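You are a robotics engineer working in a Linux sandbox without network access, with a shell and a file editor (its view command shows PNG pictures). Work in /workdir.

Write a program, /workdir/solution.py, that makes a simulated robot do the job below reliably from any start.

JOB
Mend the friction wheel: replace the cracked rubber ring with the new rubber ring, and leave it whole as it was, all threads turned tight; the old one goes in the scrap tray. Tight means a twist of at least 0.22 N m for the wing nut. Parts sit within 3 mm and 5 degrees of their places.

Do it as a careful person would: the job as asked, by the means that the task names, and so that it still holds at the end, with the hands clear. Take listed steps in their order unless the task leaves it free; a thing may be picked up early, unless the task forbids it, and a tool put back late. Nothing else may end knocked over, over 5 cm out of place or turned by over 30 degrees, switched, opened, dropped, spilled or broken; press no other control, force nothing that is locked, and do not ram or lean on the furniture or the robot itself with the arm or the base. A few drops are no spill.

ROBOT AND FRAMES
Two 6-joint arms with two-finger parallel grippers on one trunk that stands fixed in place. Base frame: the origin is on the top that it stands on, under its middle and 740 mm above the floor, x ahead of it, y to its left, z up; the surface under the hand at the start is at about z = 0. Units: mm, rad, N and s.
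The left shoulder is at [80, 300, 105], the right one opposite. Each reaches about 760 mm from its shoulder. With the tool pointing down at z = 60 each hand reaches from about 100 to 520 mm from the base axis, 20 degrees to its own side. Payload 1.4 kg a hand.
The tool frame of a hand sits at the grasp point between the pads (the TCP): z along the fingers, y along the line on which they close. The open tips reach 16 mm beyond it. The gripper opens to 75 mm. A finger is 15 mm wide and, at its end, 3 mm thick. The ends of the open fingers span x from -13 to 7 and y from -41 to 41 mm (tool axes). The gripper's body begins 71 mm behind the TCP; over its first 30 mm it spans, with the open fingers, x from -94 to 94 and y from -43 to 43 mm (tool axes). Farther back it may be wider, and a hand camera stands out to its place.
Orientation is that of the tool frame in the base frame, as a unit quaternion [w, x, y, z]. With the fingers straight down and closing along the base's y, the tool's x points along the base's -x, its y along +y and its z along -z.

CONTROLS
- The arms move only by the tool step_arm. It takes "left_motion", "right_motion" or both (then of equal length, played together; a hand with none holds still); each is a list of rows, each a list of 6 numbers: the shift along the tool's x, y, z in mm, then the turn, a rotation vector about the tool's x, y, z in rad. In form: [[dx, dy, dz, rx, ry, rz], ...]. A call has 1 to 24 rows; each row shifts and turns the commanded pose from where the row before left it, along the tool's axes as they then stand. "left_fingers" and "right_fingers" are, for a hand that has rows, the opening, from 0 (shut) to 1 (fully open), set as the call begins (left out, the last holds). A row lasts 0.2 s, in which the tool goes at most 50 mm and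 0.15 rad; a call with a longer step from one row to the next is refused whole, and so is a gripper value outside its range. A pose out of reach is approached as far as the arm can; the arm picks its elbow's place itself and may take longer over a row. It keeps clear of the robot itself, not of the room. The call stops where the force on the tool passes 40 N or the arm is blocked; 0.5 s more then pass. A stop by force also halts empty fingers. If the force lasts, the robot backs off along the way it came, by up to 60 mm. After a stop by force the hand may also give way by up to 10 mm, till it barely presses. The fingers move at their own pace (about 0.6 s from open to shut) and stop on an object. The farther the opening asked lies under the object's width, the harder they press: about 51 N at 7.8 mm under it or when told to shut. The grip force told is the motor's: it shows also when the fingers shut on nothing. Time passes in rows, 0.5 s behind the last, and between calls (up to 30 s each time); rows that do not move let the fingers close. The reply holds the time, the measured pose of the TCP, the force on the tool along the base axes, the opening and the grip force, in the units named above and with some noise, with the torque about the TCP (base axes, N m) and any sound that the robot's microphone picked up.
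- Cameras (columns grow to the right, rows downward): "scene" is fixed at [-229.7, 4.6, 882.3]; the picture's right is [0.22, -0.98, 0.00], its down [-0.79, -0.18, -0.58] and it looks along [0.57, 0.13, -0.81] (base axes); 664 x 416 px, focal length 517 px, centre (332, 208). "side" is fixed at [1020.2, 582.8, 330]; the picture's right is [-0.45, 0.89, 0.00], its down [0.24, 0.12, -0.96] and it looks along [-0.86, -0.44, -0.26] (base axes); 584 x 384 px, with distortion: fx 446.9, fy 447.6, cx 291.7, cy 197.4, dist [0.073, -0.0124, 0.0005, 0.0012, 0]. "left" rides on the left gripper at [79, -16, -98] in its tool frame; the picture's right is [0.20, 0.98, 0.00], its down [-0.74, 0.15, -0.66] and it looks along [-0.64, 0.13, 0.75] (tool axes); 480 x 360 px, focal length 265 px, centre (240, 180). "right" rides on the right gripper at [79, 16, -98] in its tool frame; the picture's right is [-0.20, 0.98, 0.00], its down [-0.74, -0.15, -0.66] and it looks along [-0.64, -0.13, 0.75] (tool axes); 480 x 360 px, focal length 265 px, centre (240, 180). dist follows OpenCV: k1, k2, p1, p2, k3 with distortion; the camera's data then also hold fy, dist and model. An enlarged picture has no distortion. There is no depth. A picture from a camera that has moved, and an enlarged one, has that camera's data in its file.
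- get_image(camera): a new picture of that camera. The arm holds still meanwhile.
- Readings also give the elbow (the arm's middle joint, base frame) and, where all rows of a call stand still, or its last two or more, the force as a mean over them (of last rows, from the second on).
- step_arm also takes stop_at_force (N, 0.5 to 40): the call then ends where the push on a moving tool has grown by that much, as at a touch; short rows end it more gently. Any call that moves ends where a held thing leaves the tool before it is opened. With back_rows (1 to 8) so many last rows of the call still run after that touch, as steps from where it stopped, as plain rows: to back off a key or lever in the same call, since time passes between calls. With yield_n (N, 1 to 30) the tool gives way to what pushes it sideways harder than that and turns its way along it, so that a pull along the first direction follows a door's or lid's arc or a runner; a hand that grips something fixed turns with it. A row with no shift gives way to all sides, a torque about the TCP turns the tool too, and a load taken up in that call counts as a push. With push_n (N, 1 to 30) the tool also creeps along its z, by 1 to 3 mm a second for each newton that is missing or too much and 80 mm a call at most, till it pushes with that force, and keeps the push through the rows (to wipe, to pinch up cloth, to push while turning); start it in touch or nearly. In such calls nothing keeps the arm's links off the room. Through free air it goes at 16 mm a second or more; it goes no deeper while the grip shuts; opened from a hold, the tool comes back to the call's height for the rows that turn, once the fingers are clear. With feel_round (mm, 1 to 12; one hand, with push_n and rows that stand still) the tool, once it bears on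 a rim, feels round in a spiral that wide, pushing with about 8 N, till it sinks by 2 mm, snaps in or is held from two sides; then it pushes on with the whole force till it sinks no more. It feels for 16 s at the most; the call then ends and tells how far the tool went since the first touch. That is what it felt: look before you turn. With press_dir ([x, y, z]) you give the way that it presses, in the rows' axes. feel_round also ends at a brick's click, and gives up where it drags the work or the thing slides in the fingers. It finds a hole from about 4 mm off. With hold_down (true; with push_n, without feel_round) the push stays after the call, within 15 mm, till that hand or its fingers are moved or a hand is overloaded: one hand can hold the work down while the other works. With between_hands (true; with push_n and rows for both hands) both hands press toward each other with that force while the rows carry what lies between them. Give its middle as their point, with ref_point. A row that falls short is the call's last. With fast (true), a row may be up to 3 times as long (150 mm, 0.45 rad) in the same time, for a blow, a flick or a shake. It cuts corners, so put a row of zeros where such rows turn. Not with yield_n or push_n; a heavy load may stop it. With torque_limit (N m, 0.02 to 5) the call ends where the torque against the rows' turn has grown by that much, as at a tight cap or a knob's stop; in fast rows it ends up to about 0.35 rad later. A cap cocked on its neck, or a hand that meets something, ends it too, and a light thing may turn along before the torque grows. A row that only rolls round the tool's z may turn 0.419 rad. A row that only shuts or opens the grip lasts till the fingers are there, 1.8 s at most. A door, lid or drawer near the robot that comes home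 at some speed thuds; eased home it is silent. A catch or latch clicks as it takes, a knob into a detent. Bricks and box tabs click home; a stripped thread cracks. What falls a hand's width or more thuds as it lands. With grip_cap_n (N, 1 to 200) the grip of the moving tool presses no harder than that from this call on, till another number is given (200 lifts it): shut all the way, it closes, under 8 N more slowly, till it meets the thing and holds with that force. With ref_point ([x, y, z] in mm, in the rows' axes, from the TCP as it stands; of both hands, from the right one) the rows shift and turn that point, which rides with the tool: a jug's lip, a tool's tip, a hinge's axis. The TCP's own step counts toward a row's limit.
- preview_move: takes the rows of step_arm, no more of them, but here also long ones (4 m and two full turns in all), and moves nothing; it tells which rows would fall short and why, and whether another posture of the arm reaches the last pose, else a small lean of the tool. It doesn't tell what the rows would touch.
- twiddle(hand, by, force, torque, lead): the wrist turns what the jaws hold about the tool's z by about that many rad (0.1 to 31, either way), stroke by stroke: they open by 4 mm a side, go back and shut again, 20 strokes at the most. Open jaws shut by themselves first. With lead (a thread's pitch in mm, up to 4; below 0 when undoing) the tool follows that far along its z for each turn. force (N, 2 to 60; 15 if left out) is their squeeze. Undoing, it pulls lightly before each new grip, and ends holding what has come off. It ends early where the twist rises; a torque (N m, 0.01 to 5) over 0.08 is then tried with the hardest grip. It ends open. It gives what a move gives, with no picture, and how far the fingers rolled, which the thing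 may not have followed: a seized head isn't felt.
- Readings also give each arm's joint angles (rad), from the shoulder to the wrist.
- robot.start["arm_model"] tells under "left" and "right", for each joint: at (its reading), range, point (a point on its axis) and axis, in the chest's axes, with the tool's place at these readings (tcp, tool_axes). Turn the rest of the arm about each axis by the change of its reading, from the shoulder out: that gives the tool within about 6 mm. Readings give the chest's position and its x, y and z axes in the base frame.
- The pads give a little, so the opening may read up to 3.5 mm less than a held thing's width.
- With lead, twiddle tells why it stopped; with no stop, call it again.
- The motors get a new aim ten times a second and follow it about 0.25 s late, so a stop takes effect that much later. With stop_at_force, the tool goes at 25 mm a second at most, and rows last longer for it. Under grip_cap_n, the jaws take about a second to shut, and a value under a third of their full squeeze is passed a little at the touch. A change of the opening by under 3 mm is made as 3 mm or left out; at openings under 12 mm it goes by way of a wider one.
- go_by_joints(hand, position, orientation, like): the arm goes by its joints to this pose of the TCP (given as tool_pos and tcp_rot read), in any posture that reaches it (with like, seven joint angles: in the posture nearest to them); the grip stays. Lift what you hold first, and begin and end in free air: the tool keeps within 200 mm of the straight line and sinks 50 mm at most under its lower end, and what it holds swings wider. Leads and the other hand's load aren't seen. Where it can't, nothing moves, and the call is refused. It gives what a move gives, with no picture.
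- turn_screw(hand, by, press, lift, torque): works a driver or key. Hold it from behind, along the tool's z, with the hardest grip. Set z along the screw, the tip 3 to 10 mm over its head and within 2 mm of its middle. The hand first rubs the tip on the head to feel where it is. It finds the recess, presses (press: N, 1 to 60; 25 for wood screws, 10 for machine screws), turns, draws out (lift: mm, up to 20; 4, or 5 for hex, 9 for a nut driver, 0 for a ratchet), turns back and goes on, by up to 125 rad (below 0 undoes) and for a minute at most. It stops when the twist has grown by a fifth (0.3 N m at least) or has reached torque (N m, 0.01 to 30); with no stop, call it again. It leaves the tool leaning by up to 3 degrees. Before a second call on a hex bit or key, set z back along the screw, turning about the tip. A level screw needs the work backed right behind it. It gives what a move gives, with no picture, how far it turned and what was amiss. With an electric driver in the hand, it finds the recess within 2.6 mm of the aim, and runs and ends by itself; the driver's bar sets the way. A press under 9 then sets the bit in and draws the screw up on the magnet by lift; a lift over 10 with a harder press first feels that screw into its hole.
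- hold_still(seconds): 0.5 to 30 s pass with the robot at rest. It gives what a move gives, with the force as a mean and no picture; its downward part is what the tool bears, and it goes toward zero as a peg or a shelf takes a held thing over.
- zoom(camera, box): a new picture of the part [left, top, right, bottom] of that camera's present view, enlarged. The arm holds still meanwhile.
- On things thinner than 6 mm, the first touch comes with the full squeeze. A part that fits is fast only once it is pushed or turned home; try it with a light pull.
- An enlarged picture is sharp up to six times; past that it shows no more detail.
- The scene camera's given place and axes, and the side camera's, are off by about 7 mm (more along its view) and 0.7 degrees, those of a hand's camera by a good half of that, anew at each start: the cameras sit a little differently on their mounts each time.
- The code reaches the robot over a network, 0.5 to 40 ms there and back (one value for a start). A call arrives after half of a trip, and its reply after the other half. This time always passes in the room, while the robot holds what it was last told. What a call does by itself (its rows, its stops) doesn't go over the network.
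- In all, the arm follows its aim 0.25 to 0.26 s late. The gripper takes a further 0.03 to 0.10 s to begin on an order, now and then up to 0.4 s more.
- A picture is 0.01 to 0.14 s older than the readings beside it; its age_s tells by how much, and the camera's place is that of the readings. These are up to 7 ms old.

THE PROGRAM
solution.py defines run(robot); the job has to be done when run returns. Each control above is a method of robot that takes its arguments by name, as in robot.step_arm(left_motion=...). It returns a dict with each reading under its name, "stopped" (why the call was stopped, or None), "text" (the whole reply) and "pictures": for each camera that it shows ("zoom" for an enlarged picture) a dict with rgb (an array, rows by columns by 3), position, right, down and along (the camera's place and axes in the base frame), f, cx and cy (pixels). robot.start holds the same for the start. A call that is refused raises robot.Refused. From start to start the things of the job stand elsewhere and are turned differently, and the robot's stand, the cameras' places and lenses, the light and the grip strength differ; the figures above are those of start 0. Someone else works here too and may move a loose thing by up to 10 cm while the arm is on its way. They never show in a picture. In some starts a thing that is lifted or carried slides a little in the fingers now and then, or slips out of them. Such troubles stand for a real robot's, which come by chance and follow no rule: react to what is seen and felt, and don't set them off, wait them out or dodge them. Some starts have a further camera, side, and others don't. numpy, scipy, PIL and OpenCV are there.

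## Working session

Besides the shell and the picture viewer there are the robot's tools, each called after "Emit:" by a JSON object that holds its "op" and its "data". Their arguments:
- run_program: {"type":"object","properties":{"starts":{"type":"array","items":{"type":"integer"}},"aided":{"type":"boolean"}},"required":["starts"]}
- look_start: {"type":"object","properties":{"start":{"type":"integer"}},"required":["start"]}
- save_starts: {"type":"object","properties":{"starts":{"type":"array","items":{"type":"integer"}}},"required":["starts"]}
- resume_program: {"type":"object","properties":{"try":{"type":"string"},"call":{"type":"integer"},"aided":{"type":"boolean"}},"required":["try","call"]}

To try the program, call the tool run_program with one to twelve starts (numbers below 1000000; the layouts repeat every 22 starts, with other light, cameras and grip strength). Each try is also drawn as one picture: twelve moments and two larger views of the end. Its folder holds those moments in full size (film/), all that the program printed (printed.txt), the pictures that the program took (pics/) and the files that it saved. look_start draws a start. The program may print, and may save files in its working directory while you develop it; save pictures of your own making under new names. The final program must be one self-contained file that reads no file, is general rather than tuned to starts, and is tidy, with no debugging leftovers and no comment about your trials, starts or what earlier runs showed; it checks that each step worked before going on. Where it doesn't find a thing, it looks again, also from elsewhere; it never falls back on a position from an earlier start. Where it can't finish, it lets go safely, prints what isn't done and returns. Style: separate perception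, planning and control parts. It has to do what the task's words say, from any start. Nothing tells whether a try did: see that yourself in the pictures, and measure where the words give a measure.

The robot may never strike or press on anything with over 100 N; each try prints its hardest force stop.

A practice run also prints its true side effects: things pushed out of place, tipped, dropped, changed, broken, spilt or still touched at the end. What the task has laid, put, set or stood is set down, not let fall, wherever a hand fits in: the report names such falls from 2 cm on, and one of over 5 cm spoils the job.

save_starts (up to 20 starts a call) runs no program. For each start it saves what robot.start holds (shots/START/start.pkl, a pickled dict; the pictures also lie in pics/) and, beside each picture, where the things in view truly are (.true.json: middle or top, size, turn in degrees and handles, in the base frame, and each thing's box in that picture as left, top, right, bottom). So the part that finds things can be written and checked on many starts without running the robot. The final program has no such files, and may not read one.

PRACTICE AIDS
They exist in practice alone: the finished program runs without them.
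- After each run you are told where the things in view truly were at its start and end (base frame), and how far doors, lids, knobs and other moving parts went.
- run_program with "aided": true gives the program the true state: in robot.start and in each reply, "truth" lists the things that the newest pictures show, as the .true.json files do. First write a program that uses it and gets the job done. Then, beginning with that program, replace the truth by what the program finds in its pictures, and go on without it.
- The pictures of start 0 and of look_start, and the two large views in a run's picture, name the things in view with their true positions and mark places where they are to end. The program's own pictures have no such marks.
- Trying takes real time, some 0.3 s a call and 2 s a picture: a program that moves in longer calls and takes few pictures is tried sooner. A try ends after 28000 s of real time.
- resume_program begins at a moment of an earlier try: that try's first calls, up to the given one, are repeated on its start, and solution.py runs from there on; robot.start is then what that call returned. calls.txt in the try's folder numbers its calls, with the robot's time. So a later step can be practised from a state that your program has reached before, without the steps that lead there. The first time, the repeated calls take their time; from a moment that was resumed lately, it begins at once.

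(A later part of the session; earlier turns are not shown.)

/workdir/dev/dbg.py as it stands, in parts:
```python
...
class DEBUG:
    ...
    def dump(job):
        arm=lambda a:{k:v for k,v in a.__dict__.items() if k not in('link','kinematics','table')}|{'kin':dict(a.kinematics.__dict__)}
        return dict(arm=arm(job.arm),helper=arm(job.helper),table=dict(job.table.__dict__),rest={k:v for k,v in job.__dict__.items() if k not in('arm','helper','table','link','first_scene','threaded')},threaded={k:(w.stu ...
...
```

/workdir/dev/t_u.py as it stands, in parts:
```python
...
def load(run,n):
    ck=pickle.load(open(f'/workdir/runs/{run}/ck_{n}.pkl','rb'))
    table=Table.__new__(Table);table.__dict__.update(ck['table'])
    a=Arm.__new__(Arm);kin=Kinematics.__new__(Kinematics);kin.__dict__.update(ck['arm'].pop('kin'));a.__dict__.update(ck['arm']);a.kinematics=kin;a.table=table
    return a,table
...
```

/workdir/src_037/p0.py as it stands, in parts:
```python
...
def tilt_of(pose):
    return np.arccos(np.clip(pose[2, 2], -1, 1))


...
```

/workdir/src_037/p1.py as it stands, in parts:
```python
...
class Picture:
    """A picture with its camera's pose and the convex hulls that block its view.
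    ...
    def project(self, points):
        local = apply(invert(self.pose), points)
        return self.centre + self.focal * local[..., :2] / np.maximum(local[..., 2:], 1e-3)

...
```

```bash
cd /workdir && grep -n "def fit_outlines" -A 48 src/p1.py; cat dev/t_c.py; cat dev/mods.py
```

```text
211:def fit_outlines(picture, pose, outlines, reaches, freedom):
212-    """Refines a pose; freedom is how far it may be off along and about its own axes."""
213-    freedom, step = np.asarray(freedom, float), np.zeros(6)
214-    points = np.concatenate([outline.points for outline in outlines])
215-
216-    def misfit(trial):
217-        return ((picture.project(apply(pose @ from_step(trial * freedom), points)) - edges) * normals).sum(1)
218-
219-    for reach in reaches:
220-        matches = [find_edges(picture, pose @ from_step(step * freedom), outline, reach) for outline in outlines]
221-        visible, found, edges, normals = (np.concatenate(column) for column in zip(*matches))
222-        for scale in np.geomspace(reach / 2, max(0.4, reach / 8), 6):
223-            error = misfit(step)
224-            slopes = np.stack([(misfit(step + 1e-4 * unit) - error) / 1e-4 for unit in np.eye(6)], 1) * found[:, None]
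225-            weighted = slopes.T / (scale ** 2 + error ** 2)
226-            step = step - np.linalg.solve(weighted @ slopes + np.eye(6), weighted @ error + step)
227-    starts = np.cumsum([0] + [len(outline.points) for outline in outlines[:-1]])
228-    close = found & (np.abs(misfit(step)) < 1.0)
229-    DEBUG.fit = (picture, pose @ from_step(step * freedom), outlines)  # dev
230-    return Fit(pose @ from_step(step * freedom), np.add.reduceat(close * 1, starts), np.add.reduceat(visible * 1, starts))
231-
232-
233-def finger_outlines(opening):
234-    edges = [((4.2, 0, 16), (-3.3, 0, 16), (0, 0, 1)), ((-6.3, 0, 14.5), (-14.8, 0, 5.5), (-1, 0, 1)),
235-             ((-16.6, 0, 3), (-24.2, 0, -7.4), (-1, 0, 0.6)), ((5.8, 4.1, 8.8), (5.6, 8.2, -12.8), (0, 1, 0))]
236-    offset = np.array([0, opening / 2, 0])
237-    return [segment((start + offset) * mirror, (end + offset) * mirror, outward * mirror, 12, Edge("value", 1, 0.08))
238-            for start, end, outward in edges for mirror in np.array([(1, -1, 1), (1, 1, 1)])]
239-
240-
241-ANY_EDGE = Edge("brightness", 0, 0.08)
242-INTO_GOLD, OUT_OF_GOLD = Edge("goldness", 1, 0.15), Edge("goldness", -1, 0.15)
243-
244-
245-def plate_outlines(height=0.0):
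246-    return [circle((0, 0, height + PLATE_EDGE), PLATE_R, 160, OUT_OF_GOLD),
247-            circle((0, 0, height + HUB_TOP), HUB_BORE, 48, ANY_EDGE),
248-            circle((0, 0, height + HUB_TOP), HUB_R, 48, ANY_EDGE)]
249-
250-
251-def hole_outlines(eye):
252-    section = np.array([(HOLE_R, 0), (HOLE_R, PLATE_H)])
253-    return [silhouette(stud, section, eye, False, 32, INTO_GOLD) for stud in STUDS]
254-
255-
256-def stud_outlines(studs=range(3)):
257-    return [circle(STUDS[k] + [0, 0, STUD_TOP], STUD_TOP_R, 24, ANY_EDGE) for k in studs]
258-
259-
exec(open('/workdir/dev/mods.py').read())
ims=[]
for run,n in (('037_start98',3),('035_start95',2),('037_start99',1)):
  for p in pics(run)[:n]:
    p.hulls=[]
    L=pickle.load(open(f'runs/{run}/log.pkl','rb'))
    op=[r['left_opening'] for c,a,r in L[:p.index] if 'left_opening' in r][-1]
    os_=finger_outlines(op)
    fit=fit_outlines(p,p.tool,os_,[24,14,8,4,2],[6]*3+[0.002]*3)
    print(run,fit.support,fit.seen,(invert(fit.pose)@p.pose)[:3,3],p.focal)
    ims.append(draw(p,[(apply(p.tool,o.points),(255,0,0)) for o in os_]+[(apply(fit.pose,o.points),(0,0,255)) for o in os_],1.4))
grid(ims,3)
import pickle,sys,json,glob,os
import numpy as np
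exec(open("/workdir/dev/dbg.py").read())
for f in sorted(glob.glob('/workdir/src/p*.py')): exec(compile(open(f).read(),f,'exec'))
np.set_printoptions(precision=2,suppress=True,linewidth=200)
def pics(run,side='left'):
    L=pickle.load(open(f'/workdir/runs/{run}/log.pkl','rb'));N=pickle.load(open(f'/workdir/runs/{run}/notes.pkl','rb'))
    out=[]
    for n in N:
        i,pose,tool,op=n[:4]
        bal=n[4] if len(n)>4 else colour_balance(pickle.load(open('/workdir/shots/14/start.pkl','rb'))['pictures']['left']['rgb'])
        raw=list(L[i][2]['pictures'].values())[0]
        p=Picture(raw,bal,pose,gripper_hulls(tool,op));p.tool=tool;p.index=i;p.truth=L[i][2].get('truth');out.append(p)
    return out
def ck(run,name): return pickle.load(open(f'/workdir/runs/{run}/ck_{name}.pkl','rb'))[1]
def draw(p,items,scale=2):
    im=cv2.resize(p.rgb[...,::-1],None,fx=scale,fy=scale,interpolation=cv2.INTER_CUBIC)
    for pts,col in items:
        pts=np.asarray(pts,float);uv=(p.project(pts) if pts.shape[-1]==3 else pts)
        for u in np.clip((uv.reshape(-1,2)+.5)*scale-.5,-99,9999): cv2.circle(im,(int(u[0]*8),int(u[1]*8)),8,col,-1,cv2.LINE_AA,3)
    return im
def drawfit(scale=2):
    p,pose,os_=DEBUG.fit
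    return draw(p,[(apply(pose,o.points),(0,0,255)) for o in os_],scale)
def grid(ims,cols,out='/workdir/dev/a.png'):
    h=max(i.shape[0] for i in ims);w=max(i.shape[1] for i in ims)
    M=np.zeros(((len(ims)+cols-1)//cols*h,cols*w,3),np.uint8)
    for k,i in enumerate(ims): M[k//cols*h:k//cols*h+i.shape[0],k%cols*w:k%cols*w+i.shape[1]]=i
    cv2.imwrite(out,M)
def shot(s):
    S=pickle.load(open(f'/workdir/shots/{s}/start.pkl','rb'))
    T={t['name']:t for c in glob.glob(f'/workdir/shots/{s}/pics/*.true.json') for t in json.load(open(c))['things']}
    return S,T
```

```bash
cd /workdir && cat src/p3.py
```

```text
# --------------------------------------------------------------------------------------
# Control: one arm with its camera
# --------------------------------------------------------------------------------------

TRAVEL_HEIGHT = 100.0
EMPTY_OPENING = 6.0


class Failed(Exception):
    """A step that could not be done."""


class Missed(Exception):
    """A step that went amiss and is worth another look and try."""


class Slipped(Missed):
    """A part has left the fingers at about this pose."""

    def __init__(self, name, pose):
        super().__init__(f"the {name} slipped out of the fingers")
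        self.name, self.pose = name, pose


class Gone(Slipped):
    """A nut is no longer on its stud."""


class Link:
    """The robot and its latest readings."""

    def __init__(self, robot):
        self.robot, self.readings = robot, robot.start

    def call(self, control, **arguments):
        reply = getattr(self.robot, control)(**arguments)
        DEBUG.log.append((control, arguments, reply))  # dev
        if "left_tool_pos" in reply:
            self.readings = reply
        return reply


class Arm:
    """Poses here are the readings put right by what the hand's camera has seen.

    While the hand carries a thing, holds is its name and load is its pose in the tool's frame.
    The wrist meets its stop before the readings tell; spare_lean is the turn that is kept in hand for that.
    """

    def __init__(self, link, side, kinematics, table):
        self.link, self.side, self.kinematics, self.table = link, side, kinematics, table
        first = link.readings["pictures"][side]
        self.balance = colour_balance(first["rgb"])
        self.lens = {key: first[key] for key in ("f", "cx", "cy", "right", "down", "along", "position")} | {"rgb": None}
        self.picture_size = np.array(first["rgb"].shape[1::-1])
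        self.camera = invert(self.read_pose) @ Picture(first, self.balance).pose
        self.offsets, self.correction, self.spare_lean = np.zeros(6), np.eye(4), 0.05
        self.commanded = self.reached
        self.holds, self.load = None, np.eye(4)

    def reading(self, name):
        return self.link.readings[f"{self.side}_{name}"]

    @property
    def angles(self):
        return np.array(self.reading("joint angles"))[JOINTS]

    @property
    def read_pose(self):
        w, x, y, z = self.reading("tcp_rot")
        return frame(Rotation.from_quat([x, y, z, w]).as_matrix(), self.reading("tool_pos"))

    @property
    def reached(self):
        return self.kinematics.inverse(self.read_pose, self.angles)

    @property
    def pose(self):
        return self.correction @ self.kinematics.forward(self.reached + self.offsets)

    @property
    def aim(self):
        return self.correction @ self.kinematics.forward(self.commanded + self.offsets)

    @property
    def position(self):
        return self.pose[:3, 3]

    @property
    def opening(self):
        return self.reading("opening")

    @property
    def twist(self):
        """The torque that resists a clockwise turn."""
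        return self.reading("wrist_torque")[2]

    @property
    def borne(self):
        """Whether something pushes the tool up."""
        return self.reading("contact_force")[2] > 1.5

    @property  # dev
    def force(self):  # dev
        return np.array(self.reading("contact_force"))  # dev

    def azimuth(self, point):
        return self.kinematics.azimuth(point)

    def look(self, about=None, size=0.0):
        """A picture of the hand's camera, enlarged to so many mm round a point if one is given."""
        pose = self.pose
        if about is None:
            raw = self.link.call("get_image", camera=self.side)["pictures"][self.side]
        else:
            view = Picture(self.lens, self.balance, pose @ self.camera)
            share = np.clip(2 * view.focal * size / apply(invert(view.pose), about)[2] / self.picture_size[1], 1 / 6, 1)
            extent = share * self.picture_size / 2
            middle = np.clip(view.project(about), extent, self.picture_size - extent)
            box = [int(round(value)) for value in (*(middle - extent), *(middle + extent))]
            raw = self.link.call("zoom", camera=self.side, box=box)["pictures"]["zoom"]
        DEBUG.notes.append((len(DEBUG.log) - 1, pose @ self.camera, pose, self.opening, self.balance))  # dev
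        return Picture(raw, self.balance, pose @ self.camera, gripper_hulls(pose, self.opening))

    def solve(self, target, angles=None, margin=0.01):
        """The angles to command for a pose, or None if it is out of reach."""
        kinematics = self.kinematics
        angles = kinematics.inverse(invert(self.correction) @ target, None if angles is None else angles + self.offsets)
        if angles is None or not kinematics.allows(angles - self.offsets, margin):
            return None
        angles = angles - self.offsets
        strained = kinematics.inverse(kinematics.leaning(kinematics.forward(angles), -self.spare_lean), angles)
        return angles if kinematics.allows(strained, 0.0) else None

    def solve_leaning(self, target, angles):
        """As solve, but the tool may lean outwards as little as the reach asks."""
        for lean in np.r_[np.arange(0, 0.15, 0.015), np.arange(0.15, 0.8, 0.05)]:
            solved = self.solve(self.kinematics.leaning(target, lean), angles)
            if solved is not None:
                return solved
        raise Missed(f"the {self.side} arm can't reach {target[:3, 3].round()}")

    def follow(self, poses, opening=None, **options):
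        """Plays one row a pose; returns why the robot stopped early, if it did."""
        rows, angles = [], self.commanded
        for pose in poses:
            previous, angles = angles, self.solve_leaning(pose, angles)
            rows += joint_rows(self.kinematics, previous, angles, options.get("fast"))
        if opening is not None:
            options[f"{self.side}_fingers"] = float(np.clip(opening / FULL_OPENING, 0, 1))
        stopped = None
        for first in range(0, len(rows), 24):
            reply = self.link.call("step_arm", **{f"{self.side}_motion": rows[first:first + 24]}, **options)
            stopped = reply["stopped"] or ("out of reach" if "out of reach" in reply["text"] else None)
            if DEBUG.extra() and 'torque grew' not in (stopped or ''): DEBUG.p('TEXT', DEBUG.extra(), self.opening)  # dev
            if stopped:
                break
        self.commanded = self.reached if stopped else angles
        if self.holds and (self.opening < EMPTY_OPENING or "left the tool" in (stopped or "")):
            slip, self.holds = Slipped(self.holds, self.pose @ self.load), None
            DEBUG.p('SLIP', slip.name, DEBUG.desc(slip.pose), DEBUG.nut(self) if 'nut' in slip.name else DEBUG.truth(slip.name))  # dev
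            raise slip
        return stopped

    def line(self, start, target, pace=30.0, swing=0.12):
        pivot = self.load[:3, 3] if self.holds else np.zeros(3)
        return straight_path(self.kinematics, start, target, pivot, pace, swing)

    def move(self, target, pace=30.0, rest=1, swing=0.12, **options):
        return self.follow(self.line(self.aim, target, pace, swing) + [target] * rest, **options)

    def trim(self, gain=0.6):
        """In free air, takes the lag of the soft joints into the next command."""
        self.commanded = self.commanded + gain * (self.reached - self.commanded)

    def settle(self, target, tolerance=0.7, tries=4):
        gain = 0.8
        for _ in range(tries):
            before = self.position
            if np.linalg.norm(before - target[:3, 3]) < tolerance:
                return
            self.trim(gain)
            self.move(target, rest=0)
            gain = 1.5 if np.linalg.norm(self.position - before) < 0.4 else 0.8

    def rise(self, height=TRAVEL_HEIGHT):
        if self.position[2] < height - 5:
            self.move(shift(z=height - self.aim[2, 3]) @ self.aim, pace=15)
            self.trim()

    def travel(self, target, opening=None, roughly=False):
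        """Goes up, across and down to a pose in free air; roughly, as far as the arm gets. Returns whether it got there."""
        self.rise()
        above = shift(z=max(0, TRAVEL_HEIGHT - target[2, 3])) @ target
        poses = self.table.skirting([self.aim] + self.line(self.aim, above), self.kinematics.shoulder)[1:] + [above]
        if DEBUG.bow > 1: DEBUG.p('bow %.0f' % DEBUG.bow, self.aim[:3, 3], above[:3, 3])  # dev
        if target[2, 3] < TRAVEL_HEIGHT:
            poses += self.line(above, target, 20) + [target]
        stopped = self.follow(poses, None if self.holds else opening)
        if stopped and not roughly:
            raise Missed(f"the arm was held up: {stopped}")
        self.trim()
        return not stopped

    def lower(self, target, beyond=20.0):
        """Goes down on a pose until something bears the tool; returns how far above the pose that was."""
        heights, aim = [self.position[2]], target
        for height in np.arange(self.aim[2, 3] - target[2, 3], -beyond, -3.5)[1:]:
            aim = shift(*at_height(target[:3, 3] - self.position, 0) / 2) @ aim
            self.move(shift(z=height) @ aim, rest=0)
            heights.append(self.position[2])
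            span = 3 if self.borne else 5
            if len(heights) > span and heights[-span] - heights[-1] < 1.5:
                break
        return heights[-1] - target[2, 3]

    def grasp(self, name, part, width, slack=3.5):
        """Shuts the fingers on a thing of about this width that lies at this pose."""
        opening = self.opening
        self.follow([self.aim] * 3, opening=0)
        if abs(self.opening - width) > slack:
            self.release(opening)
            raise Missed(f"the fingers didn't meet the {name}")
        self.holds, self.load = name, invert(self.pose) @ part

    def lift(self):
        """Raises the thing in the hand gently from where it lies, then up and level."""
        self.move(shift(z=30) @ self.aim, pace=7, rest=0)
        held = self.aim @ self.load
        self.move(self.holding_at(flat(at_height(held[:3, 3], max(held[2, 3], TRAVEL_HEIGHT - GRIP_HEIGHT)), yaw_of(held))), pace=15)
        self.trim()

    def holding_at(self, pose):
        """The tool pose that puts the load at this pose."""
        return pose @ invert(self.load)

    def refit_load(self, fit, picture):
        seen = fit(picture, self.pose @ self.load)
        DEBUG.p('refit', None if seen is None else to_step(invert(self.pose @ self.load) @ seen) * [1, 1, 1, 57, 57, 57])  # dev
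        if seen is not None:
            self.load = invert(self.pose) @ seen

    def release(self, opening):
        self.holds = None
        self.follow([self.aim] * 2, opening)
        self.commanded = self.reached

    def retreat(self):
        """Draws the hand back, high above its own side of the table."""
        self.travel(tool_down(self.kinematics.shoulder + [200, 0, 130], 0.0))
        self.travel(tool_down(self.kinematics.shoulder + [200, 0, 260], 0.0, 0.6))

    def calibrate_camera(self):
        """Finds where the camera sits on the hand from its view of the fingers."""
        for azimuth in np.array([0.0, 0.45, 0.9]) * -np.sign(self.kinematics.shoulder[1]):
            self.travel(tool_down(self.kinematics.shoulder + 205 * direction(azimuth) + [0, 0, 120], azimuth), FULL_OPENING)
            picture = self.look(self.position, 42)
            picture.hulls = []
            fit = fit_outlines(picture, self.pose, finger_outlines(self.opening), [24, 14, 8, 4, 2], [6] * 3 + [0.002] * 3)
            DEBUG.p('camera', fit.support, fit.seen, (invert(fit.pose) @ picture.pose)[:3, 3])  # dev
            if fit.holds(0.6) and fit.support.min() >= 3:
                self.camera = invert(fit.pose) @ picture.pose
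                return
        raise Failed(f"the {self.side} camera shows its fingers too poorly")

    def calibrate_joints(self, sightings, wheel):
        """Finds the joints' offsets that make all sightings show one level wheel; returns its pose."""
        camera = self.camera

        def unpack(x):
            place = flat(at_height(wheel[:3, 3], 0) + x[6:9] * [10, 10, 2], yaw_of(wheel) + x[9] * 0.1)
            return x[:6] * 0.05, place, frame(turn(x[10:] * 0.007), np.zeros(3)) @ camera

        def misfit(x):
            offsets, place, mount = unpack(x)
            errors = [to_step(invert(self.kinematics.forward(angles + offsets)) @ place @ invert(mount @ seen))
                      for angles, seen in sightings]
            return np.r_[(np.array(errors) / [0.5, 0.5, 0.5, 0.004, 0.004, 0.004]).ravel(), x]

        result = least_squares(misfit, np.zeros(13), loss="soft_l1", f_scale=2.0)
        self.offsets, place, self.camera = unpack(result.x)
        drift = np.mean([self.kinematics.forward(angles) - self.kinematics.forward(angles + self.offsets) for angles, _ in sightings], 0)
        self.correction = shift(*drift[:2, 3], -place[2, 3])
        self.spare_lean = max(0.0, 0.55 * self.offsets[PITCH_JOINTS].sum())
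        DEBUG.p('offsets', np.degrees(self.offsets), place[:3, 3], np.degrees(yaw_of(place)), 'rms', result.fun[:-13].reshape(-1, 6).std(0))  # dev
        return self.correction @ place


# --------------------------------------------------------------------------------------
# Control: turning a wing nut on its stud
# --------------------------------------------------------------------------------------

NUT_WIDTH = 14.7
ROLL_LIMIT = np.radians(110)
TIGHT_TWIST = 0.52


class Wrench:
    """Works a nut in half turns. Rolls count from the arm's azimuth, heights are those of the nut's underside."""

    def __init__(self, arm, name, stud, height):
        self.arm, self.name, self.stud, self.height = arm, name, stud, height
        self.azimuth = arm.azimuth(stud)

    @property
    def roll(self):
        return wrap(heading_of(self.arm.aim) - self.azimuth)

    @property
    def nut(self):
        return flat(self.stud + [0, 0, self.height])

    def grip(self, roll, rise=0.0):
        """The fingers reach as low on the nut as the plate lets them."""
        return grip_from_above(self.nut, self.azimuth + roll, GRIP_HEIGHT + rise - min(self.height - NUT_SEAT, 2.5))

    def engage(self, near):
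        """Looks how the wings stand and brings the open fingers down beside them, at a roll near this one."""
        arm = self.arm
        arm.release(NUT_OPENING)
        arm.travel(self.grip(near, 34))
        heights = []
        for _ in range(2):
            picture = arm.look(apply(self.nut, [0, 0, NUT_H]), 25)
            heights.append(nut_height(picture, self.stud))
            if heights[-1] is not None:
                self.height = np.clip(self.height, heights[-1] - self.stud[2] - 4, heights[-1] - self.stud[2] + 4)
            yaw = wing_yaw(picture, spot_nut(picture, self.nut[:3, 3], 6).pose, "goldness")
            DEBUG.p('wings', np.degrees(yaw), heights[-1], DEBUG.nut(arm))  # dev
            roll = near + wrap(yaw - self.azimuth - near, np.pi)
            arm.move(self.grip(roll, 27))
            arm.trim()
        if not any(heights):
            raise Gone(self.name, self.nut)
        arm.move(self.grip(roll), pace=8)
        arm.settle(self.grip(roll), 1.5)

    def regrip(self, roll):
        """Lets go, rolls over the wings and comes down beside them."""
        above, turned, down = self.grip(self.roll, 32), self.grip(roll, 32), self.grip(roll)
        poses = [self.arm.aim] * 2 + [above] * 2 + self.arm.line(above, turned, swing=0.4) + [turned, self.grip(roll, 12), down]
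        self.arm.follow(poses, NUT_OPENING, fast=True)
        DEBUG.state(self.arm, 'regrip', down[:3, 3], quiet=True)  # dev
        if np.linalg.norm(self.arm.position - down[:3, 3]) > (6.5 if self.arm.borne else 9):
            raise Missed(f"the fingers came down on {self.name}")
        self.arm.trim()

    def check_grip(self):
        if abs(self.arm.opening - NUT_WIDTH) > 3.5:
            raise Missed(f"the fingers lost {self.name}")

    def stroke(self, roll, swing, pull=0.0, **options):
        """Shuts the fingers and turns, with a pull at the end if one is asked."""
        start = self.roll
        poses = [self.arm.aim] * 2 + self.arm.line(self.grip(start), self.grip(roll), swing=swing)
        stopped = self.arm.follow(poses + [self.grip(roll, pull)] * (2 if pull else 0), 0, fast=True, **options)
        DEBUG.state(self.arm, 'stroke %.1f' % self.height, self.grip(0.0)[:3, 3], quiet=True)  # dev
        self.check_grip()
        self.height = np.clip(self.height + PITCH * (self.roll - start) / (2 * np.pi), NUT_SEAT, STUD_TOP - 1.5)
        return stopped

    def comes_away(self, roll, swing):
        """Turns to a roll and pulls; returns whether the nut follows."""
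        arm, start = self.arm, self.arm.position[2]
        self.stroke(roll, swing, pull=16)
        if arm.position[2] < start + 3.5:
            return False
        arm.move(self.grip(self.roll, 30))
        DEBUG.state(arm, 'long pull', self.grip(0.0)[:3, 3], quiet=True)  # dev
        self.check_grip()
        return arm.position[2] > self.grip(roll, 14)[2, 3]

    def undo(self):
        """Turns the nut until it comes away in the fingers. At the stud's end it may need no more than the pull."""
        self.engage(-0.3)
        free = (self.height > STUD_TOP - 4 and self.comes_away(self.roll, 0.14)) or self.comes_away(ROLL_LIMIT, 0.14)
        for _ in range(30):
            if free:
                self.arm.holds, self.arm.load = self.name, invert(self.grip(0.0)) @ facing(self.nut, self.azimuth)
                return
            self.regrip(-np.pi / 2)
            free = self.comes_away(np.pi / 2, 0.38)
        raise Failed(f"{self.name} doesn't come off")

    def tighten(self):
        """From fingers beside the wings, turns the nut down until it is tight."""
        resisting = False
        for _ in range(80):
            if self.roll < (-ROLL_LIMIT if resisting else 0.05 - np.pi / 2):
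                self.regrip(self.roll + np.pi)
            if resisting:
                self.stroke(self.roll - 0.06, 0.14)
                if self.arm.twist > TIGHT_TWIST:
                    return
                resisting = self.arm.twist > 0.18
            else:
                swing = 0.3 if self.height > NUT_SEAT + 1.5 else 0.14
                resisting = bool(self.stroke(-np.pi / 2, swing, torque_limit=0.22)) or self.arm.twist > 0.18
        raise Failed(f"{self.name} doesn't get tight")
```

```bash
cd /workdir && cat src/p4.py
```

```text
# --------------------------------------------------------------------------------------
# The job
# --------------------------------------------------------------------------------------

# Offsets to try in turn when a part comes to rest on a stud instead of going over it.
NEAR_MISSES = [np.zeros(3)] + [radius * direction(angle) for radius in (1.6, 3.0) for angle in np.radians([0, 180, 60, 240, 120, 300])]
HUB_WIDTH, HUB_OPENING = 26.5, 45.0
NUT_LIKENESS = 0.67


class Job:
    def __init__(self, robot):
        start = robot.start
        chest = frame(np.array(start["chest axes"]).T, start["chest position"])
        models = {side: Kinematics(start["arm_model"][side], chest) for side in ("left", "right")}
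        self.link, self.table = Link(robot), Table([model.shoulder for model in models.values()])
        self.arm, self.helper = (Arm(self.link, side, model, self.table) for side, model in models.items())
        self.scene_balance = colour_balance(start["pictures"]["scene"]["rgb"])
        self.first_scene = Picture(start["pictures"]["scene"], self.scene_balance)
        self.studs, self.threaded = {}, {}

    @property
    def wheel(self):
        return self.table.things["wheel"]

    def steps(self):
        return [("find the wheel", self.get_ready), ("find the tray", self.survey), ("find the new ring", self.fetch_new_ring),
                ("find room for the clamp plate", self.reserve_room),
                *[(f"take off {nut}", partial(self.take_off_nut, nut)) for nut in NUTS],
                ("take off the clamp plate", self.take_off_plate),
                ("lay the cracked ring in the scrap tray", self.scrap_old_ring),
                ("seat the new ring", self.seat_new_ring),
                ("put the clamp plate back", self.seat_plate),
                *[(f"screw {nut} back on", partial(self.screw_on_nut, nut)) for nut in NUTS],
                *[(f"check that {nut} is tight", partial(self.screw_on_nut, nut)) for nut in NUTS],
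                ("check the mended wheel", self.inspect)]

    def attempt(self, step, tries=6):
        for left in reversed(range(tries)):
            try:
                return step()
            except Missed as miss:
                DEBUG.p('MISSED', miss)  # dev
                if isinstance(miss, Slipped):
                    self.table.place(miss.name, miss.pose)
                    self.threaded.pop(miss.name, None)
                if not left:
                    raise Failed(str(miss))

    # Looking

    def look(self, arm):
        """A picture of the table, past what the hand holds."""
        picture = arm.look().past(ring_hulls(arm.pose @ arm.load) if arm.holds in RING_MASKS else [])
        self.table.note(picture)
        return picture

    def scene(self):
        return Picture(self.link.call("get_image", camera="scene")["pictures"]["scene"], self.scene_balance)

    def viewpoints(self, arm, name):
        """Where to look for a thing: where it last was, where the scene camera spots it, then all round."""
        if name in self.table.things:
            yield viewpoint(arm.kinematics, self.table.position(name), FINDERS[name].height)
        for take_picture in (lambda: self.first_scene, self.scene)[name in self.table.things:]:
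            spot = FINDERS[name].spot(take_picture())
            if spot.score > 0.06:
                yield viewpoint(arm.kinematics, spot.pose[:3, 3], FINDERS[name].height)
        yield from lookouts(arm.kinematics)

    def locate(self, arm, name):
        """Finds a thing with a hand's camera."""
        finder = FINDERS[name]
        for view in self.viewpoints(arm, name):
            arm.travel(view, FULL_OPENING, roughly=True)
            picture = self.look(arm)
            spot = finder.spot(picture)
            better = viewpoint(arm.kinematics, spot.pose[:3, 3], finder.height)
            if spot.score > 0.1 and apart(better[:3, 3], view[:3, 3]) > 35:
                arm.travel(better, roughly=True)
                picture = self.look(arm)
                spot = finder.spot(picture)
            near = spot.pose if spot.score > 0.1 else self.table.things.get(name)
            pose = None if near is None else finder.find(picture, near)
            DEBUG.p('locate', name, '%.2f' % spot.score, DEBUG.desc(pose), DEBUG.truth(name))  # dev
            if pose is not None:
                self.table.place(name, pose)
                return pose
        raise Missed(f"the {name} is nowhere to be seen")

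    def lies_at(self, name, place, slack):
        """Looks whether a large thing lies level at a place, within so many mm to the side."""
        off = invert(place) @ self.locate(self.arm, name)
        DEBUG.p('lies at', to_step(off)[:3], np.degrees(tilt_of(off)))  # dev
        return np.abs(off[:2, 3]).max() < slack and abs(off[2, 3]) < 10 and tilt_of(off) < 0.08

    def look_at_nut(self, name, ground, size=35.0):
        """An enlarged picture of a point of the ground, past what else might be taken for this nut."""
        return self.arm.look(ground + [0, 0, NUT_H], size).past(self.table.hulls(name, ground[2]))

    def locate_nut(self, name):
        """Finds a loose nut: from close by if it should stand on the free table, else by a search."""
        arm, place = self.arm, self.table.position(name)
        for roll in (0.0, 1.2) if self.table.lies_free(name) else ():
            arm.travel(grip_from_above(flat(place), arm.azimuth(place) + roll, 55), NUT_OPENING)
            nut = find_nut(self.look_at_nut(name, place), place, 20)
            DEBUG.p('locate', name, DEBUG.desc(nut), DEBUG.nut(arm))  # dev
            if nut is not None:
                return nut
        return self.search_nut(name)

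    def search_nut(self, name):
        """Looks over the wheel and the table, in widening rounds, for a nut that may lie in any way."""
        arm, last = self.arm, at_height(self.table.position(name), 0)
        rounds = [radius * direction(arm.azimuth(last) + angle) for radius in (110, 230) for angle in np.arange(6) * np.pi / 3]
        for aim in last + np.array([np.zeros(3)] + rounds):
            view = viewpoint(arm.kinematics, aim)
            if self.table.headroom()[cells(view[:3, 3])] < 0.7 * BERTH:
                continue
            arm.travel(view, FULL_OPENING, roughly=True)
            picture = self.look(arm)
            for ground, within in ((aim, 140), (at_height(self.wheel[:3, 3], NUT_SEAT), PLATE_R)):
                spot = spot_stray_nut(picture.past(self.table.hulls(name, ground[2])), ground, within)
                if spot.score > 0.3 and self.table.in_the_open(spot.pose[:3, 3]):
                    match = match_nut(self.look_at_nut(name, spot.pose[:3, 3], 45), spot.pose[:3, 3])
                    DEBUG.p('search', name, '%.2f %.2f' % (spot.score, match.score), DEBUG.desc(match.pose), DEBUG.things('wing nut'))  # dev
                    if match.score > NUT_LIKENESS:
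                        return match.pose
        raise Failed(f"{name} is nowhere to be seen")

    # Getting ready

    def get_ready(self):
        """Chooses the arm that is nearer to the wheel and calibrates it on views of the wheel."""
        spot = spot_wheel(self.first_scene)
        if spot.score < 0.1:
            self.arm.retreat()
            self.helper.retreat()
            spot = spot_wheel(self.scene())
        self.arm, self.helper = sorted((self.arm, self.helper), key=lambda arm: apart(arm.kinematics.shoulder, spot.pose[:3, 3]))
        arm, sightings = self.arm, []
        self.helper.retreat()
        arm.calibrate_camera()
        wheel = self.locate(arm, "wheel")
        centre = wheel[:3, 3]
        for roll, height, lean in ((0, 105, 0), (0.9, 102, 0), (1.7, 102, 0), (0, 115, 0.3), (-0.9, 102, 0), (-1.7, 102, 0)):
            arm.move(tool_down(centre + [0, 0, height], arm.azimuth(centre) + roll, lean), rest=2, opening=30)
            picture = arm.look(centre + [0, 0, NUT_SEAT], 85)
            seen = find_wheel(picture, spot_wheel(picture).pose)
            DEBUG.p('wheel', DEBUG.desc(seen))  # dev
            if seen is not None:
                seen = facing(seen, yaw_of(wheel) + wrap(yaw_of(seen) - yaw_of(wheel), 2 * np.pi / 3))
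                sightings.append((arm.reached, invert(picture.pose) @ seen))
        if len(sightings) < 4:
            raise Missed("the wheel shows too poorly")
        self.table.forget()
        self.table.place("wheel", arm.calibrate_joints(sightings, wheel))
        self.table.place("old ring", self.wheel @ shift(z=DISC_TOP))
        self.table.place("plate", self.wheel @ shift(z=PLATE_SEAT))
        for name, stud in zip(NUTS, STUDS):
            self.table.place(name, self.wheel @ shift(*at_height(stud, NUT_SEAT)))

    def survey(self):
        self.table.note(self.first_scene)
        self.locate(self.arm, "tray")
        for view in lookouts(self.arm.kinematics):
            self.arm.travel(view, FULL_OPENING, roughly=True)
            self.look(self.arm)

    def fetch_new_ring(self):
        """Finds the new ring; if it lies before the other arm, that one brings it nearer."""
        arm, helper, name = self.arm, self.helper, "new ring"
        if not helper.holds:
            try:
                ring = self.locate(arm, name)
                if apart(ring[:3, 3], helper.position) > 170 and apart(ring[:3, 3], arm.kinematics.shoulder) < 560:
                    return ring
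            except Missed:
                self.table.things.pop(name, None)
            arm.retreat()
            helper.calibrate_camera()
            self.pick_ring(helper, name, self.locate(helper, name), flat(self.handover_place(name)))
        place = flat(self.handover_place(name))
        self.put_ring(helper, name, place, 20)
        helper.retreat()
        return self.locate(arm, name)

    def handover_place(self, name):
        return self.free_place(name, np.mean(self.table.shoulders, 0) + [150, 0, 0], self.table.shoulders, 480)

    # Lifting and setting down

    def draw_clear(self, arm):
        """If the thing in the hand lies on the table partly under the wheel's rim, slides it out."""
        held = (arm.pose @ arm.load)[:3, 3]
        away = at_height(held - self.wheel[:3, 3], 0)
        overlap = RING_R + RADII[arm.holds] + 8 - np.linalg.norm(away)
        if overlap > 0 and held[2] < (DISC_TOP if arm.holds in NUTS else RING_H / 2):
            arm.move(shift(*at_height(away * overlap / np.linalg.norm(away), 6)) @ arm.aim, pace=6)

    def free_place(self, name, near, shoulders, reach):
        place = self.table.parking_place(name, near, shoulders, reach)
        if place is None:
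            raise Failed(f"there is no room on the table for the {name}")
        return place

    def reserve_room(self):
        place = self.free_place("plate", self.wheel[:3, 3], [self.arm.kinematics.shoulder], 370)
        self.table.place("plate's place", flat(place))

    def set_down(self, name, pose):
        arm = self.arm
        arm.travel(shift(z=18) @ arm.holding_at(pose))
        gap = arm.lower(arm.holding_at(pose))
        DEBUG.state(arm, 'set down %s gap %.1f' % (name, gap), name=name)  # dev
        if abs(gap) > 10:
            self.table.shun(name, pose[:3, 3])
            raise Missed(f"the {name} didn't come to rest on the table")
        self.table.place(name, shift(z=gap) @ pose)
        arm.release(arm.opening + 16)

    def park(self, name):
        """Sets the thing in the hand down on a free part of the table."""
        arm = self.arm
        place = self.free_place(name, (arm.pose @ arm.load)[:3, 3], [arm.kinematics.shoulder], 370)
        pose = best_turn(arm, self.table, name, flat(place), arm.load, arm.opening + 16).plan
        if pose is None:
            self.table.shun(name, place)
            raise Missed(f"the arm can't set the {name} down")
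        self.set_down(name, pose)

    # Loose nuts

    def stand_nut(self, name):
        """Brings a loose nut to stand on a free part of the table, wherever and however it lies."""
        arm, stud = self.arm, self.studs[name]
        if not arm.holds and apart(self.table.position(name), stud) < 25:
            with suppress(Gone):
                Wrench(arm, name, stud, STUD_TOP - 2).undo()
        for _ in range(6):
            if arm.holds:
                self.put_nut_down(name)
            nut = self.locate_nut(name)
            self.table.place(name, nut)
            if stands_ready(arm, self.table, name):
                return nut
            if tilt_of(nut) > 3 and not can_right(arm, self.table, name):
                self.table.place(name, nut @ spin(np.pi))
            self.take_stray_nut(name)
        raise Missed(f"{name} doesn't come to stand")

    def take_stray_nut(self, name):
        arm, nut, tried = self.arm, self.table.things[name], []
        ground = at_height(apply(nut, BOSS), ground_under(nut))
        while len(tried) < 4 and (grip := plan_nut_grip(arm, self.table, name, tried)):
            tried.append(grip.tool)
            if not arm.travel(shift(z=56) @ grip.tool, grip.opening, roughly=True):
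                continue
            match = match_nut(self.look_at_nut(name, ground), ground)
            error = shift(*at_height(apply(match.pose, BOSS) - ground, 0) * (match.score > NUT_LIKENESS))
            arm.settle(shift(z=52) @ error @ grip.tool, 1.0)
            gap = arm.lower(error @ grip.tool)
            DEBUG.state(arm, 'stray %.2f %s lean %.2f room %.0f gap %.1f' % (match.score, error[:2, 3], tilt_of(grip.tool) - np.pi, self.table.finger_room(apply(grip.tool, finger_points(grip.opening)), name), gap), name=name)  # dev
            if abs(gap) < 10:
                arm.move(shift(z=gap - 5) @ error @ grip.tool)
                arm.grasp(name, shift(z=gap) @ error @ nut, 23, 14.5)
                self.draw_clear(arm)
                arm.rise()
                DEBUG.state(arm, 'stray up', name=name)  # dev
                return
        raise Missed(f"the fingers don't get at {name}")

    def put_nut_down(self, name):
        """Sets the nut in the hand down upright if the grip allows that, else so that it can be stood up next."""
        arm, lying = self.arm, self.table.things[name]
        righting = righting_grip(lying).tool
        if tilt_of(lying) < 1:
            self.park(name)
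        elif np.allclose((righting @ arm.load)[:3, :3], lying[:3, :3], atol=0.15) and can_right(arm, self.table, name):
            self.set_down(name, grounded(righted(righting) @ arm.load))
        else:
            self.set_down(name, plan_righting_place(arm, self.table, name))

    # Taking the wheel apart

    def take_off_nut(self, name):
        arm = self.arm
        if name not in self.studs:
            self.studs[name] = self.sight_stud(NUTS.index(name))
            self.threaded[name] = Wrench(arm, name, self.studs[name], NUT_SEAT)
        if name in self.threaded:
            self.threaded[name].undo()
            DEBUG.state(arm, 'off at %.1f' % self.threaded[name].height, name=name)  # dev
            del self.threaded[name]
            arm.rise()
            arm.refit_load(fit_held_nut, arm.look(apply(arm.pose, [0, 0, 12]), 20))
        self.stand_nut(name)

    def sight_stud(self, index):
        """The place of a stud as it is seen from the posture that works its nut."""
        arm, stud = self.arm, apply(self.wheel, STUDS[index])
        arm.travel(grip_from_above(flat(stud), arm.azimuth(stud), TRAVEL_HEIGHT), NUT_OPENING)
        picture = arm.look(apply(self.wheel, [0, 0, NUT_SEAT]), 85)
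        fit = fit_outlines(picture, self.wheel, wheel_outlines(range(index, 3)), [8, 4, 2], [3, 3, 3, 0.01, 0.01, 0.01])
        DEBUG.p('stud', fit.support, fit.seen, apply(fit.pose, STUDS[index]) - stud)  # dev
        return apply(fit.pose, STUDS[index]) if fit.holds() else stud

    def pick_plate(self, plate):
        arm = self.arm
        grip = grip_from_above(plate, arm.azimuth(plate[:3, 3]), PLATE_H + GRIP_HEIGHT)
        arm.travel(grip @ shift(z=-25), HUB_OPENING)
        plate = fit_plate(arm.look(), plate)
        DEBUG.p('close', DEBUG.desc(plate), DEBUG.truth('plate'))  # dev
        if plate is None:
            raise Missed("the plate isn't where it was")
        grip = grip_from_above(plate, heading_of(grip), PLATE_H + GRIP_HEIGHT)
        arm.move(grip, pace=10)
        arm.settle(grip, 1.0)
        arm.grasp("plate", plate, HUB_WIDTH)
        arm.lift()
        DEBUG.state(arm, 'plate up', name='plate')  # dev

    def take_off_plate(self):
        arm = self.arm
        self.table.things.pop("plate's place", None)
        if not arm.holds:
            plate = self.locate(arm, "plate")
            if self.table.lies_free("plate"):
                return
            self.pick_plate(plate)
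        arm.refit_load(fit_plate, arm.look())
        self.park("plate")
        self.locate(arm, "plate")
        if not self.table.lies_free("plate"):
            raise Missed("the plate doesn't lie free on the table")

    # The rings

    def pick_ring(self, arm, name, ring, target):
        """Takes a ring by its wall, in a grasp that suits the target."""
        plan = plan_ring_move(arm, self.table, name, ring, target)
        if plan is None:
            raise Failed(f"the {arm.side} arm can't take the {name} to its place")
        held, ring = plan
        DEBUG.p('plan', name, DEBUG.plan, 'roll %.0f' % np.degrees(wrap(yaw_of(ring) - arm.azimuth(ring[:3, 3]))))  # dev
        for height in (35, 75):
            arm.travel(ring @ shift(z=height) @ invert(held), RING_OPENING)
            seen = fit_ring(arm.look(), ring, RING_MASKS[name])
            DEBUG.p('close', DEBUG.desc(seen), DEBUG.truth(name))  # dev
            if seen is not None:
                break
        else:
            raise Missed(f"the {name} isn't where it was")
        ring = facing(seen, yaw_of(ring))
        grip = ring @ invert(held)
        arm.move(grip, pace=10)
        arm.settle(grip, 1.2)
        arm.grasp(name, ring, RING_H)
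        self.draw_clear(arm)
        arm.lift()
        DEBUG.state(arm, 'ring up', name=name)  # dev

    def put_ring(self, arm, name, place, slack=10):
        """Sets the ring in the hand down; it may meet its place so many mm too high or too low."""
        put = best_turn(arm, self.table, name, place, arm.load, RING_OPENING).plan
        if put is None:
            raise Failed(f"the {arm.side} arm can't bring the {name} to its place")
        arm.travel(shift(z=40) @ arm.holding_at(put))
        arm.refit_load(partial(fit_ring, mask=RING_MASKS[name]), arm.look())
        arm.settle(shift(z=34) @ arm.holding_at(put), 1.0)
        gap = arm.lower(arm.holding_at(put), slack + 10)
        DEBUG.state(arm, 'put %s gap %.1f' % (name, gap), name=name)  # dev
        if abs(gap) > slack:
            raise Missed(f"the {name} didn't go down into its place")
        self.table.place(name, shift(z=gap) @ put)
        arm.release(RING_H + 12)
        arm.rise()

    def tray_floor(self):
        return self.locate(self.arm, "tray") @ shift(z=TRAY_FLOOR)

    def scrap_old_ring(self):
        arm, name = self.arm, "old ring"
        if not arm.holds:
            floor = self.tray_floor()
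            if self.lies_at(name, floor, 28):
                return
            self.pick_ring(arm, name, self.table.things[name], floor)
        self.put_ring(arm, name, self.tray_floor(), 14)
        if not self.lies_at(name, self.tray_floor(), 28):
            raise Missed("the cracked ring doesn't lie in the tray")

    def seat_new_ring(self):
        arm, name, seat = self.arm, "new ring", self.wheel @ shift(z=DISC_TOP)
        if not arm.holds:
            self.pick_ring(arm, name, self.fetch_new_ring(), seat)
        self.put_ring(arm, name, seat)
        if not self.lies_at(name, seat, 3.5):
            raise Missed("the new ring doesn't sit true")

    # Putting the wheel together

    def put_plate(self):
        """Lowers the plate in the hand over the studs."""
        arm = self.arm
        for offset in NEAR_MISSES:
            seats = [shift(*offset) @ self.wheel @ shift(z=PLATE_SEAT) @ spin(angle) for angle in STUD_ANGLES]
            seat = min(seats, key=lambda seat: abs(wrap(heading_of(arm.holding_at(seat)) - arm.azimuth(seat[:3, 3]))))
            (arm.move if offset.any() else arm.travel)(shift(z=24) @ arm.holding_at(seat))
            arm.refit_load(fit_plate, arm.look())
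            arm.settle(shift(z=18) @ arm.holding_at(seat))
            gap = arm.lower(arm.holding_at(seat))
            DEBUG.state(arm, 'plate gap %.1f' % gap, name='plate')  # dev
            if abs(gap) < 4:
                self.table.place("plate", seat)
                arm.release(HUB_OPENING)
                return
        raise Missed("the plate doesn't go over the studs")

    def seat_plate(self):
        if not self.arm.holds:
            self.pick_plate(self.locate(self.arm, "plate"))
        self.put_plate()
        if not self.lies_at("plate", self.wheel @ shift(z=PLATE_SEAT), 6):
            raise Missed("the plate doesn't sit true")

    def pick_nut(self, name):
        arm, nut = self.arm, self.stand_nut(name)
        arm.move(shift(z=24) @ pickup_grip(arm, nut))
        arm.trim()
        nut = find_nut(arm.look(apply(nut, [0, 0, NUT_H]), 25), nut[:3, 3], 8)
        DEBUG.p('close', DEBUG.desc(nut), DEBUG.nut(arm))  # dev
        if nut is None:
            raise Missed(f"{name} isn't where it was")
        nut = facing(nut, heading_of(arm.aim) + wrap(yaw_of(nut) - heading_of(arm.aim), np.pi))
        grip = grip_from_above(nut, yaw_of(nut), GRIP_HEIGHT - 1)
        arm.move(grip, pace=8)
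        arm.settle(grip)
        arm.grasp(name, nut, NUT_WIDTH)

    def start_nut(self, name):
        """Sets the nut in the hand on its stud and turns it until a pull shows that the thread has caught."""
        arm, stud = self.arm, self.studs[name]
        azimuth = arm.azimuth(stud)

        def holding(place, height, roll):
            return arm.holding_at(flat(place + [0, 0, height], azimuth + roll))

        arm.travel(holding(stud, STUD_TOP + 26, ROLL_LIMIT))
        for offset in NEAR_MISSES:
            arm.refit_load(fit_held_nut, arm.look(apply(arm.pose, [0, 0, 12]), 20))
            place = stud
            for _ in range(2):
                arm.settle(holding(place + offset, STUD_TOP + 26, ROLL_LIMIT), 1.0, 2)
                seen = fit_stud(arm.look(place + [0, 0, STUD_TOP], 30), place)
                DEBUG.p('stud', None if seen is None else seen - stud)  # dev
                place = place if seen is None else seen
            place = place + offset
            arm.move(holding(place, STUD_TOP + 5, ROLL_LIMIT), pace=10)
            arm.settle(holding(place, STUD_TOP + 4, ROLL_LIMIT), 0.6)
            gap = arm.lower(holding(place, STUD_TOP, ROLL_LIMIT))
            DEBUG.state(arm, 'nut gap %.1f' % gap, place + [0, 0, STUD_TOP + GRIP_HEIGHT], name=name)  # dev
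            arm.move(holding(place, STUD_TOP + gap - 8, -np.pi / 2), swing=0.14, rest=0)
            rest = arm.position[2]
            arm.move(shift(z=18) @ arm.aim)
            DEBUG.state(arm, 'pull %.1f' % (arm.position[2] - rest), place + [0, 0, STUD_TOP + GRIP_HEIGHT], name=name)  # dev
            if arm.position[2] < rest + 3:
                arm.holds = None
                return
            arm.move(holding(stud, STUD_TOP + 26, -np.pi / 2), rest=0)
            arm.move(holding(stud, STUD_TOP + 26, ROLL_LIMIT))
        raise Missed(f"{name} doesn't take the thread")

    def screw_on_nut(self, name):
        arm = self.arm
        if name in self.threaded:
            self.threaded[name].engage(0.3)
        else:
            self.pick_nut(name)
            self.start_nut(name)
            self.threaded[name] = Wrench(arm, name, self.studs[name], STUD_TOP - 2.8)
            self.table.place(name, self.threaded[name].nut)
        wrench = self.threaded[name]
        wrench.tighten()
        DEBUG.state(arm, 'tight at %.1f' % wrench.height, name=name)  # dev
        if wrench.height > NUT_SEAT + 2.5:
            wrench.undo()
            del self.threaded[name]
            raise Missed(f"{name} jams before it is down")
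        wrench.height = NUT_SEAT
        arm.release(NUT_OPENING)

    def inspect(self):
        """Looks whether the plate and all three nuts are in their places."""
        arm, unseen = self.arm, np.ones(3, bool)
        for aside in (0, 45, -45):
            arm.travel(shift(*aside * direction(arm.azimuth(self.wheel[:3, 3]) + np.pi / 2)) @ viewpoint(arm.kinematics, self.wheel[:3, 3]), FULL_OPENING)
            fit = fit_outlines(arm.look(), self.wheel, wheel_outlines(range(3)), [6, 3, 2], [3, 3, 3, 0.02, 0.02, 0.02])
            DEBUG.p('inspect', fit.support, fit.seen, to_step(invert(self.wheel) @ fit.pose))  # dev
            unseen &= ~(fit.holds() & (fit.support[3:] >= 10))
            if not unseen.any():
                return
        raise Failed("the wheel doesn't look whole")

    def let_go(self):
        """Sets down what a hand still holds, and draws the hands back."""
        for arm in (self.arm, self.helper):
            if arm.holds:
                arm.lower(shift(z=-(arm.pose @ arm.load)[2, 3]) @ arm.pose)
            arm.release(max(arm.opening, min(arm.opening + 15, HUB_OPENING)))
            arm.retreat()


def run(robot):
    job = Job(robot)
    steps = job.steps()
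    steps = DEBUG.begin(job, steps)  # dev
    try:
        while steps:
            DEBUG.step(job, steps)  # dev
            job.attempt(steps[0][1])
            steps.pop(0)
    except (Failed, robot.Refused) as failure:
        print(f"Stopped, as {failure}. Not done: {'; '.join(name for name, _ in steps)}.")
        DEBUG.p('FAILED', failure)  # dev
    try:
        job.attempt(job.let_go)
    except (Failed, robot.Refused) as failure:
        print(f"The hands are not clear, as {failure}.")
```

```bash
cd /workdir && cat > dev/t_c0.py <<'E'
exec(open('/workdir/dev/mods.py').read())
out={}
for d in sorted(glob.glob('runs/0[23]*_start*')):
    run=d[5:]
    if not os.path.exists(d+'/notes.pkl') or not os.path.exists(d+'/log.pkl'): continue
    s=int(run.split('start')[1].split('_')[0])
    try:
        L=pickle.load(open(d+'/log.pkl','rb'));N=pickle.load(open(d+'/notes.pkl','rb'))
    except Exception as e: continue
    cal=[]
    for n in N:
        i=n[0];c,a,r=L[i]
        if c!='zoom' or n[3]<70 or n[2][2,3]<200 or len(n)<5: continue
        # calibration pictures: tool centred
        raw=r['pictures']['zoom']
        p=Picture(raw,n[4],n[1])
        if abs(n[2][2,3]-225)<25 and raw['f']<460 and tilt_of(n[2])>3.0:
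            cal.append((raw,n,a))
    if cal and N and cal[0][1][0]==N[0][0]: out[s]=cal
    elif cal: out.setdefault(s,cal)
pickle.dump(out,open('dev/cal.pkl','wb'))
print(len(out),[(s,len(v)) for s,v in sorted(out.items())])
s=98;print(out[s][0][2],out[s][0][0]['f'],out[s][0][0]['rgb'].shape)
E
time python dev/t_c0.py
```

```text
0 []Traceback (most recent call last):
  File "/workdir/dev/t_c0.py", line 23, in <module>
    s=98;print(out[s][0][2],out[s][0][0]['f'],out[s][0][0]['rgb'].shape)
               ~~~^^^
KeyError: 98

real	0m23.802s
user	0m3.968s
sys	0m16.382s
```

```bash
cd /workdir && cat > dev/t_c0.py <<'E'
exec(open('/workdir/dev/mods.py').read())
out={}
for d in sorted(glob.glob('runs/0[23]*_start*')):
    run=d[5:]
    if not os.path.exists(d+'/notes.pkl') or not os.path.exists(d+'/log.pkl'): continue
    s=int(run.split('start')[1].split('_')[0])
    try:
        L=pickle.load(open(d+'/log.pkl','rb'));N=pickle.load(open(d+'/notes.pkl','rb'))
    except Exception as e: continue
    cal=[]
    for n in N:
        i=n[0];c,a,r=L[i]
        if c!='zoom' or n[3]<70 or len(n)<5: continue
        raw=r['pictures']['zoom']
        p=Picture(raw,n[4],n[1])
        if abs(n[2][2,3]-225)<35 and tilt_of(n[2])>3.0 and np.linalg.norm(p.project(n[2][:3,3])-np.array(raw['rgb'].shape[1::-1])/2)<30:
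            cal.append((raw,n,a))
    if cal and len(cal)>=len(out.get(s,[])): out[s]=cal
pickle.dump(out,open('dev/cal.pkl','wb'))
print(len(out),[(s,len(v)) for s,v in sorted(out.items())])
s=98;print(out[s][0][2],out[s][0][0]['f'],out[s][0][0]['rgb'].shape)
E
time python dev/t_c0.py; grep -h "camera" runs/03[0-7]*/out.txt | awk -F'] ' '{print $NF}' | sort | uniq | head -100 | column -c 200
```

```text
0 []Traceback (most recent call last):
  File "/workdir/dev/t_c0.py", line 21, in <module>
    s=98;print(out[s][0][2],out[s][0][0]['f'],out[s][0][0]['rgb'].shape)
               ~~~^^^
KeyError: 98

real	0m7.909s
user	0m3.824s
sys	0m2.571s
bash: column: command not found
```

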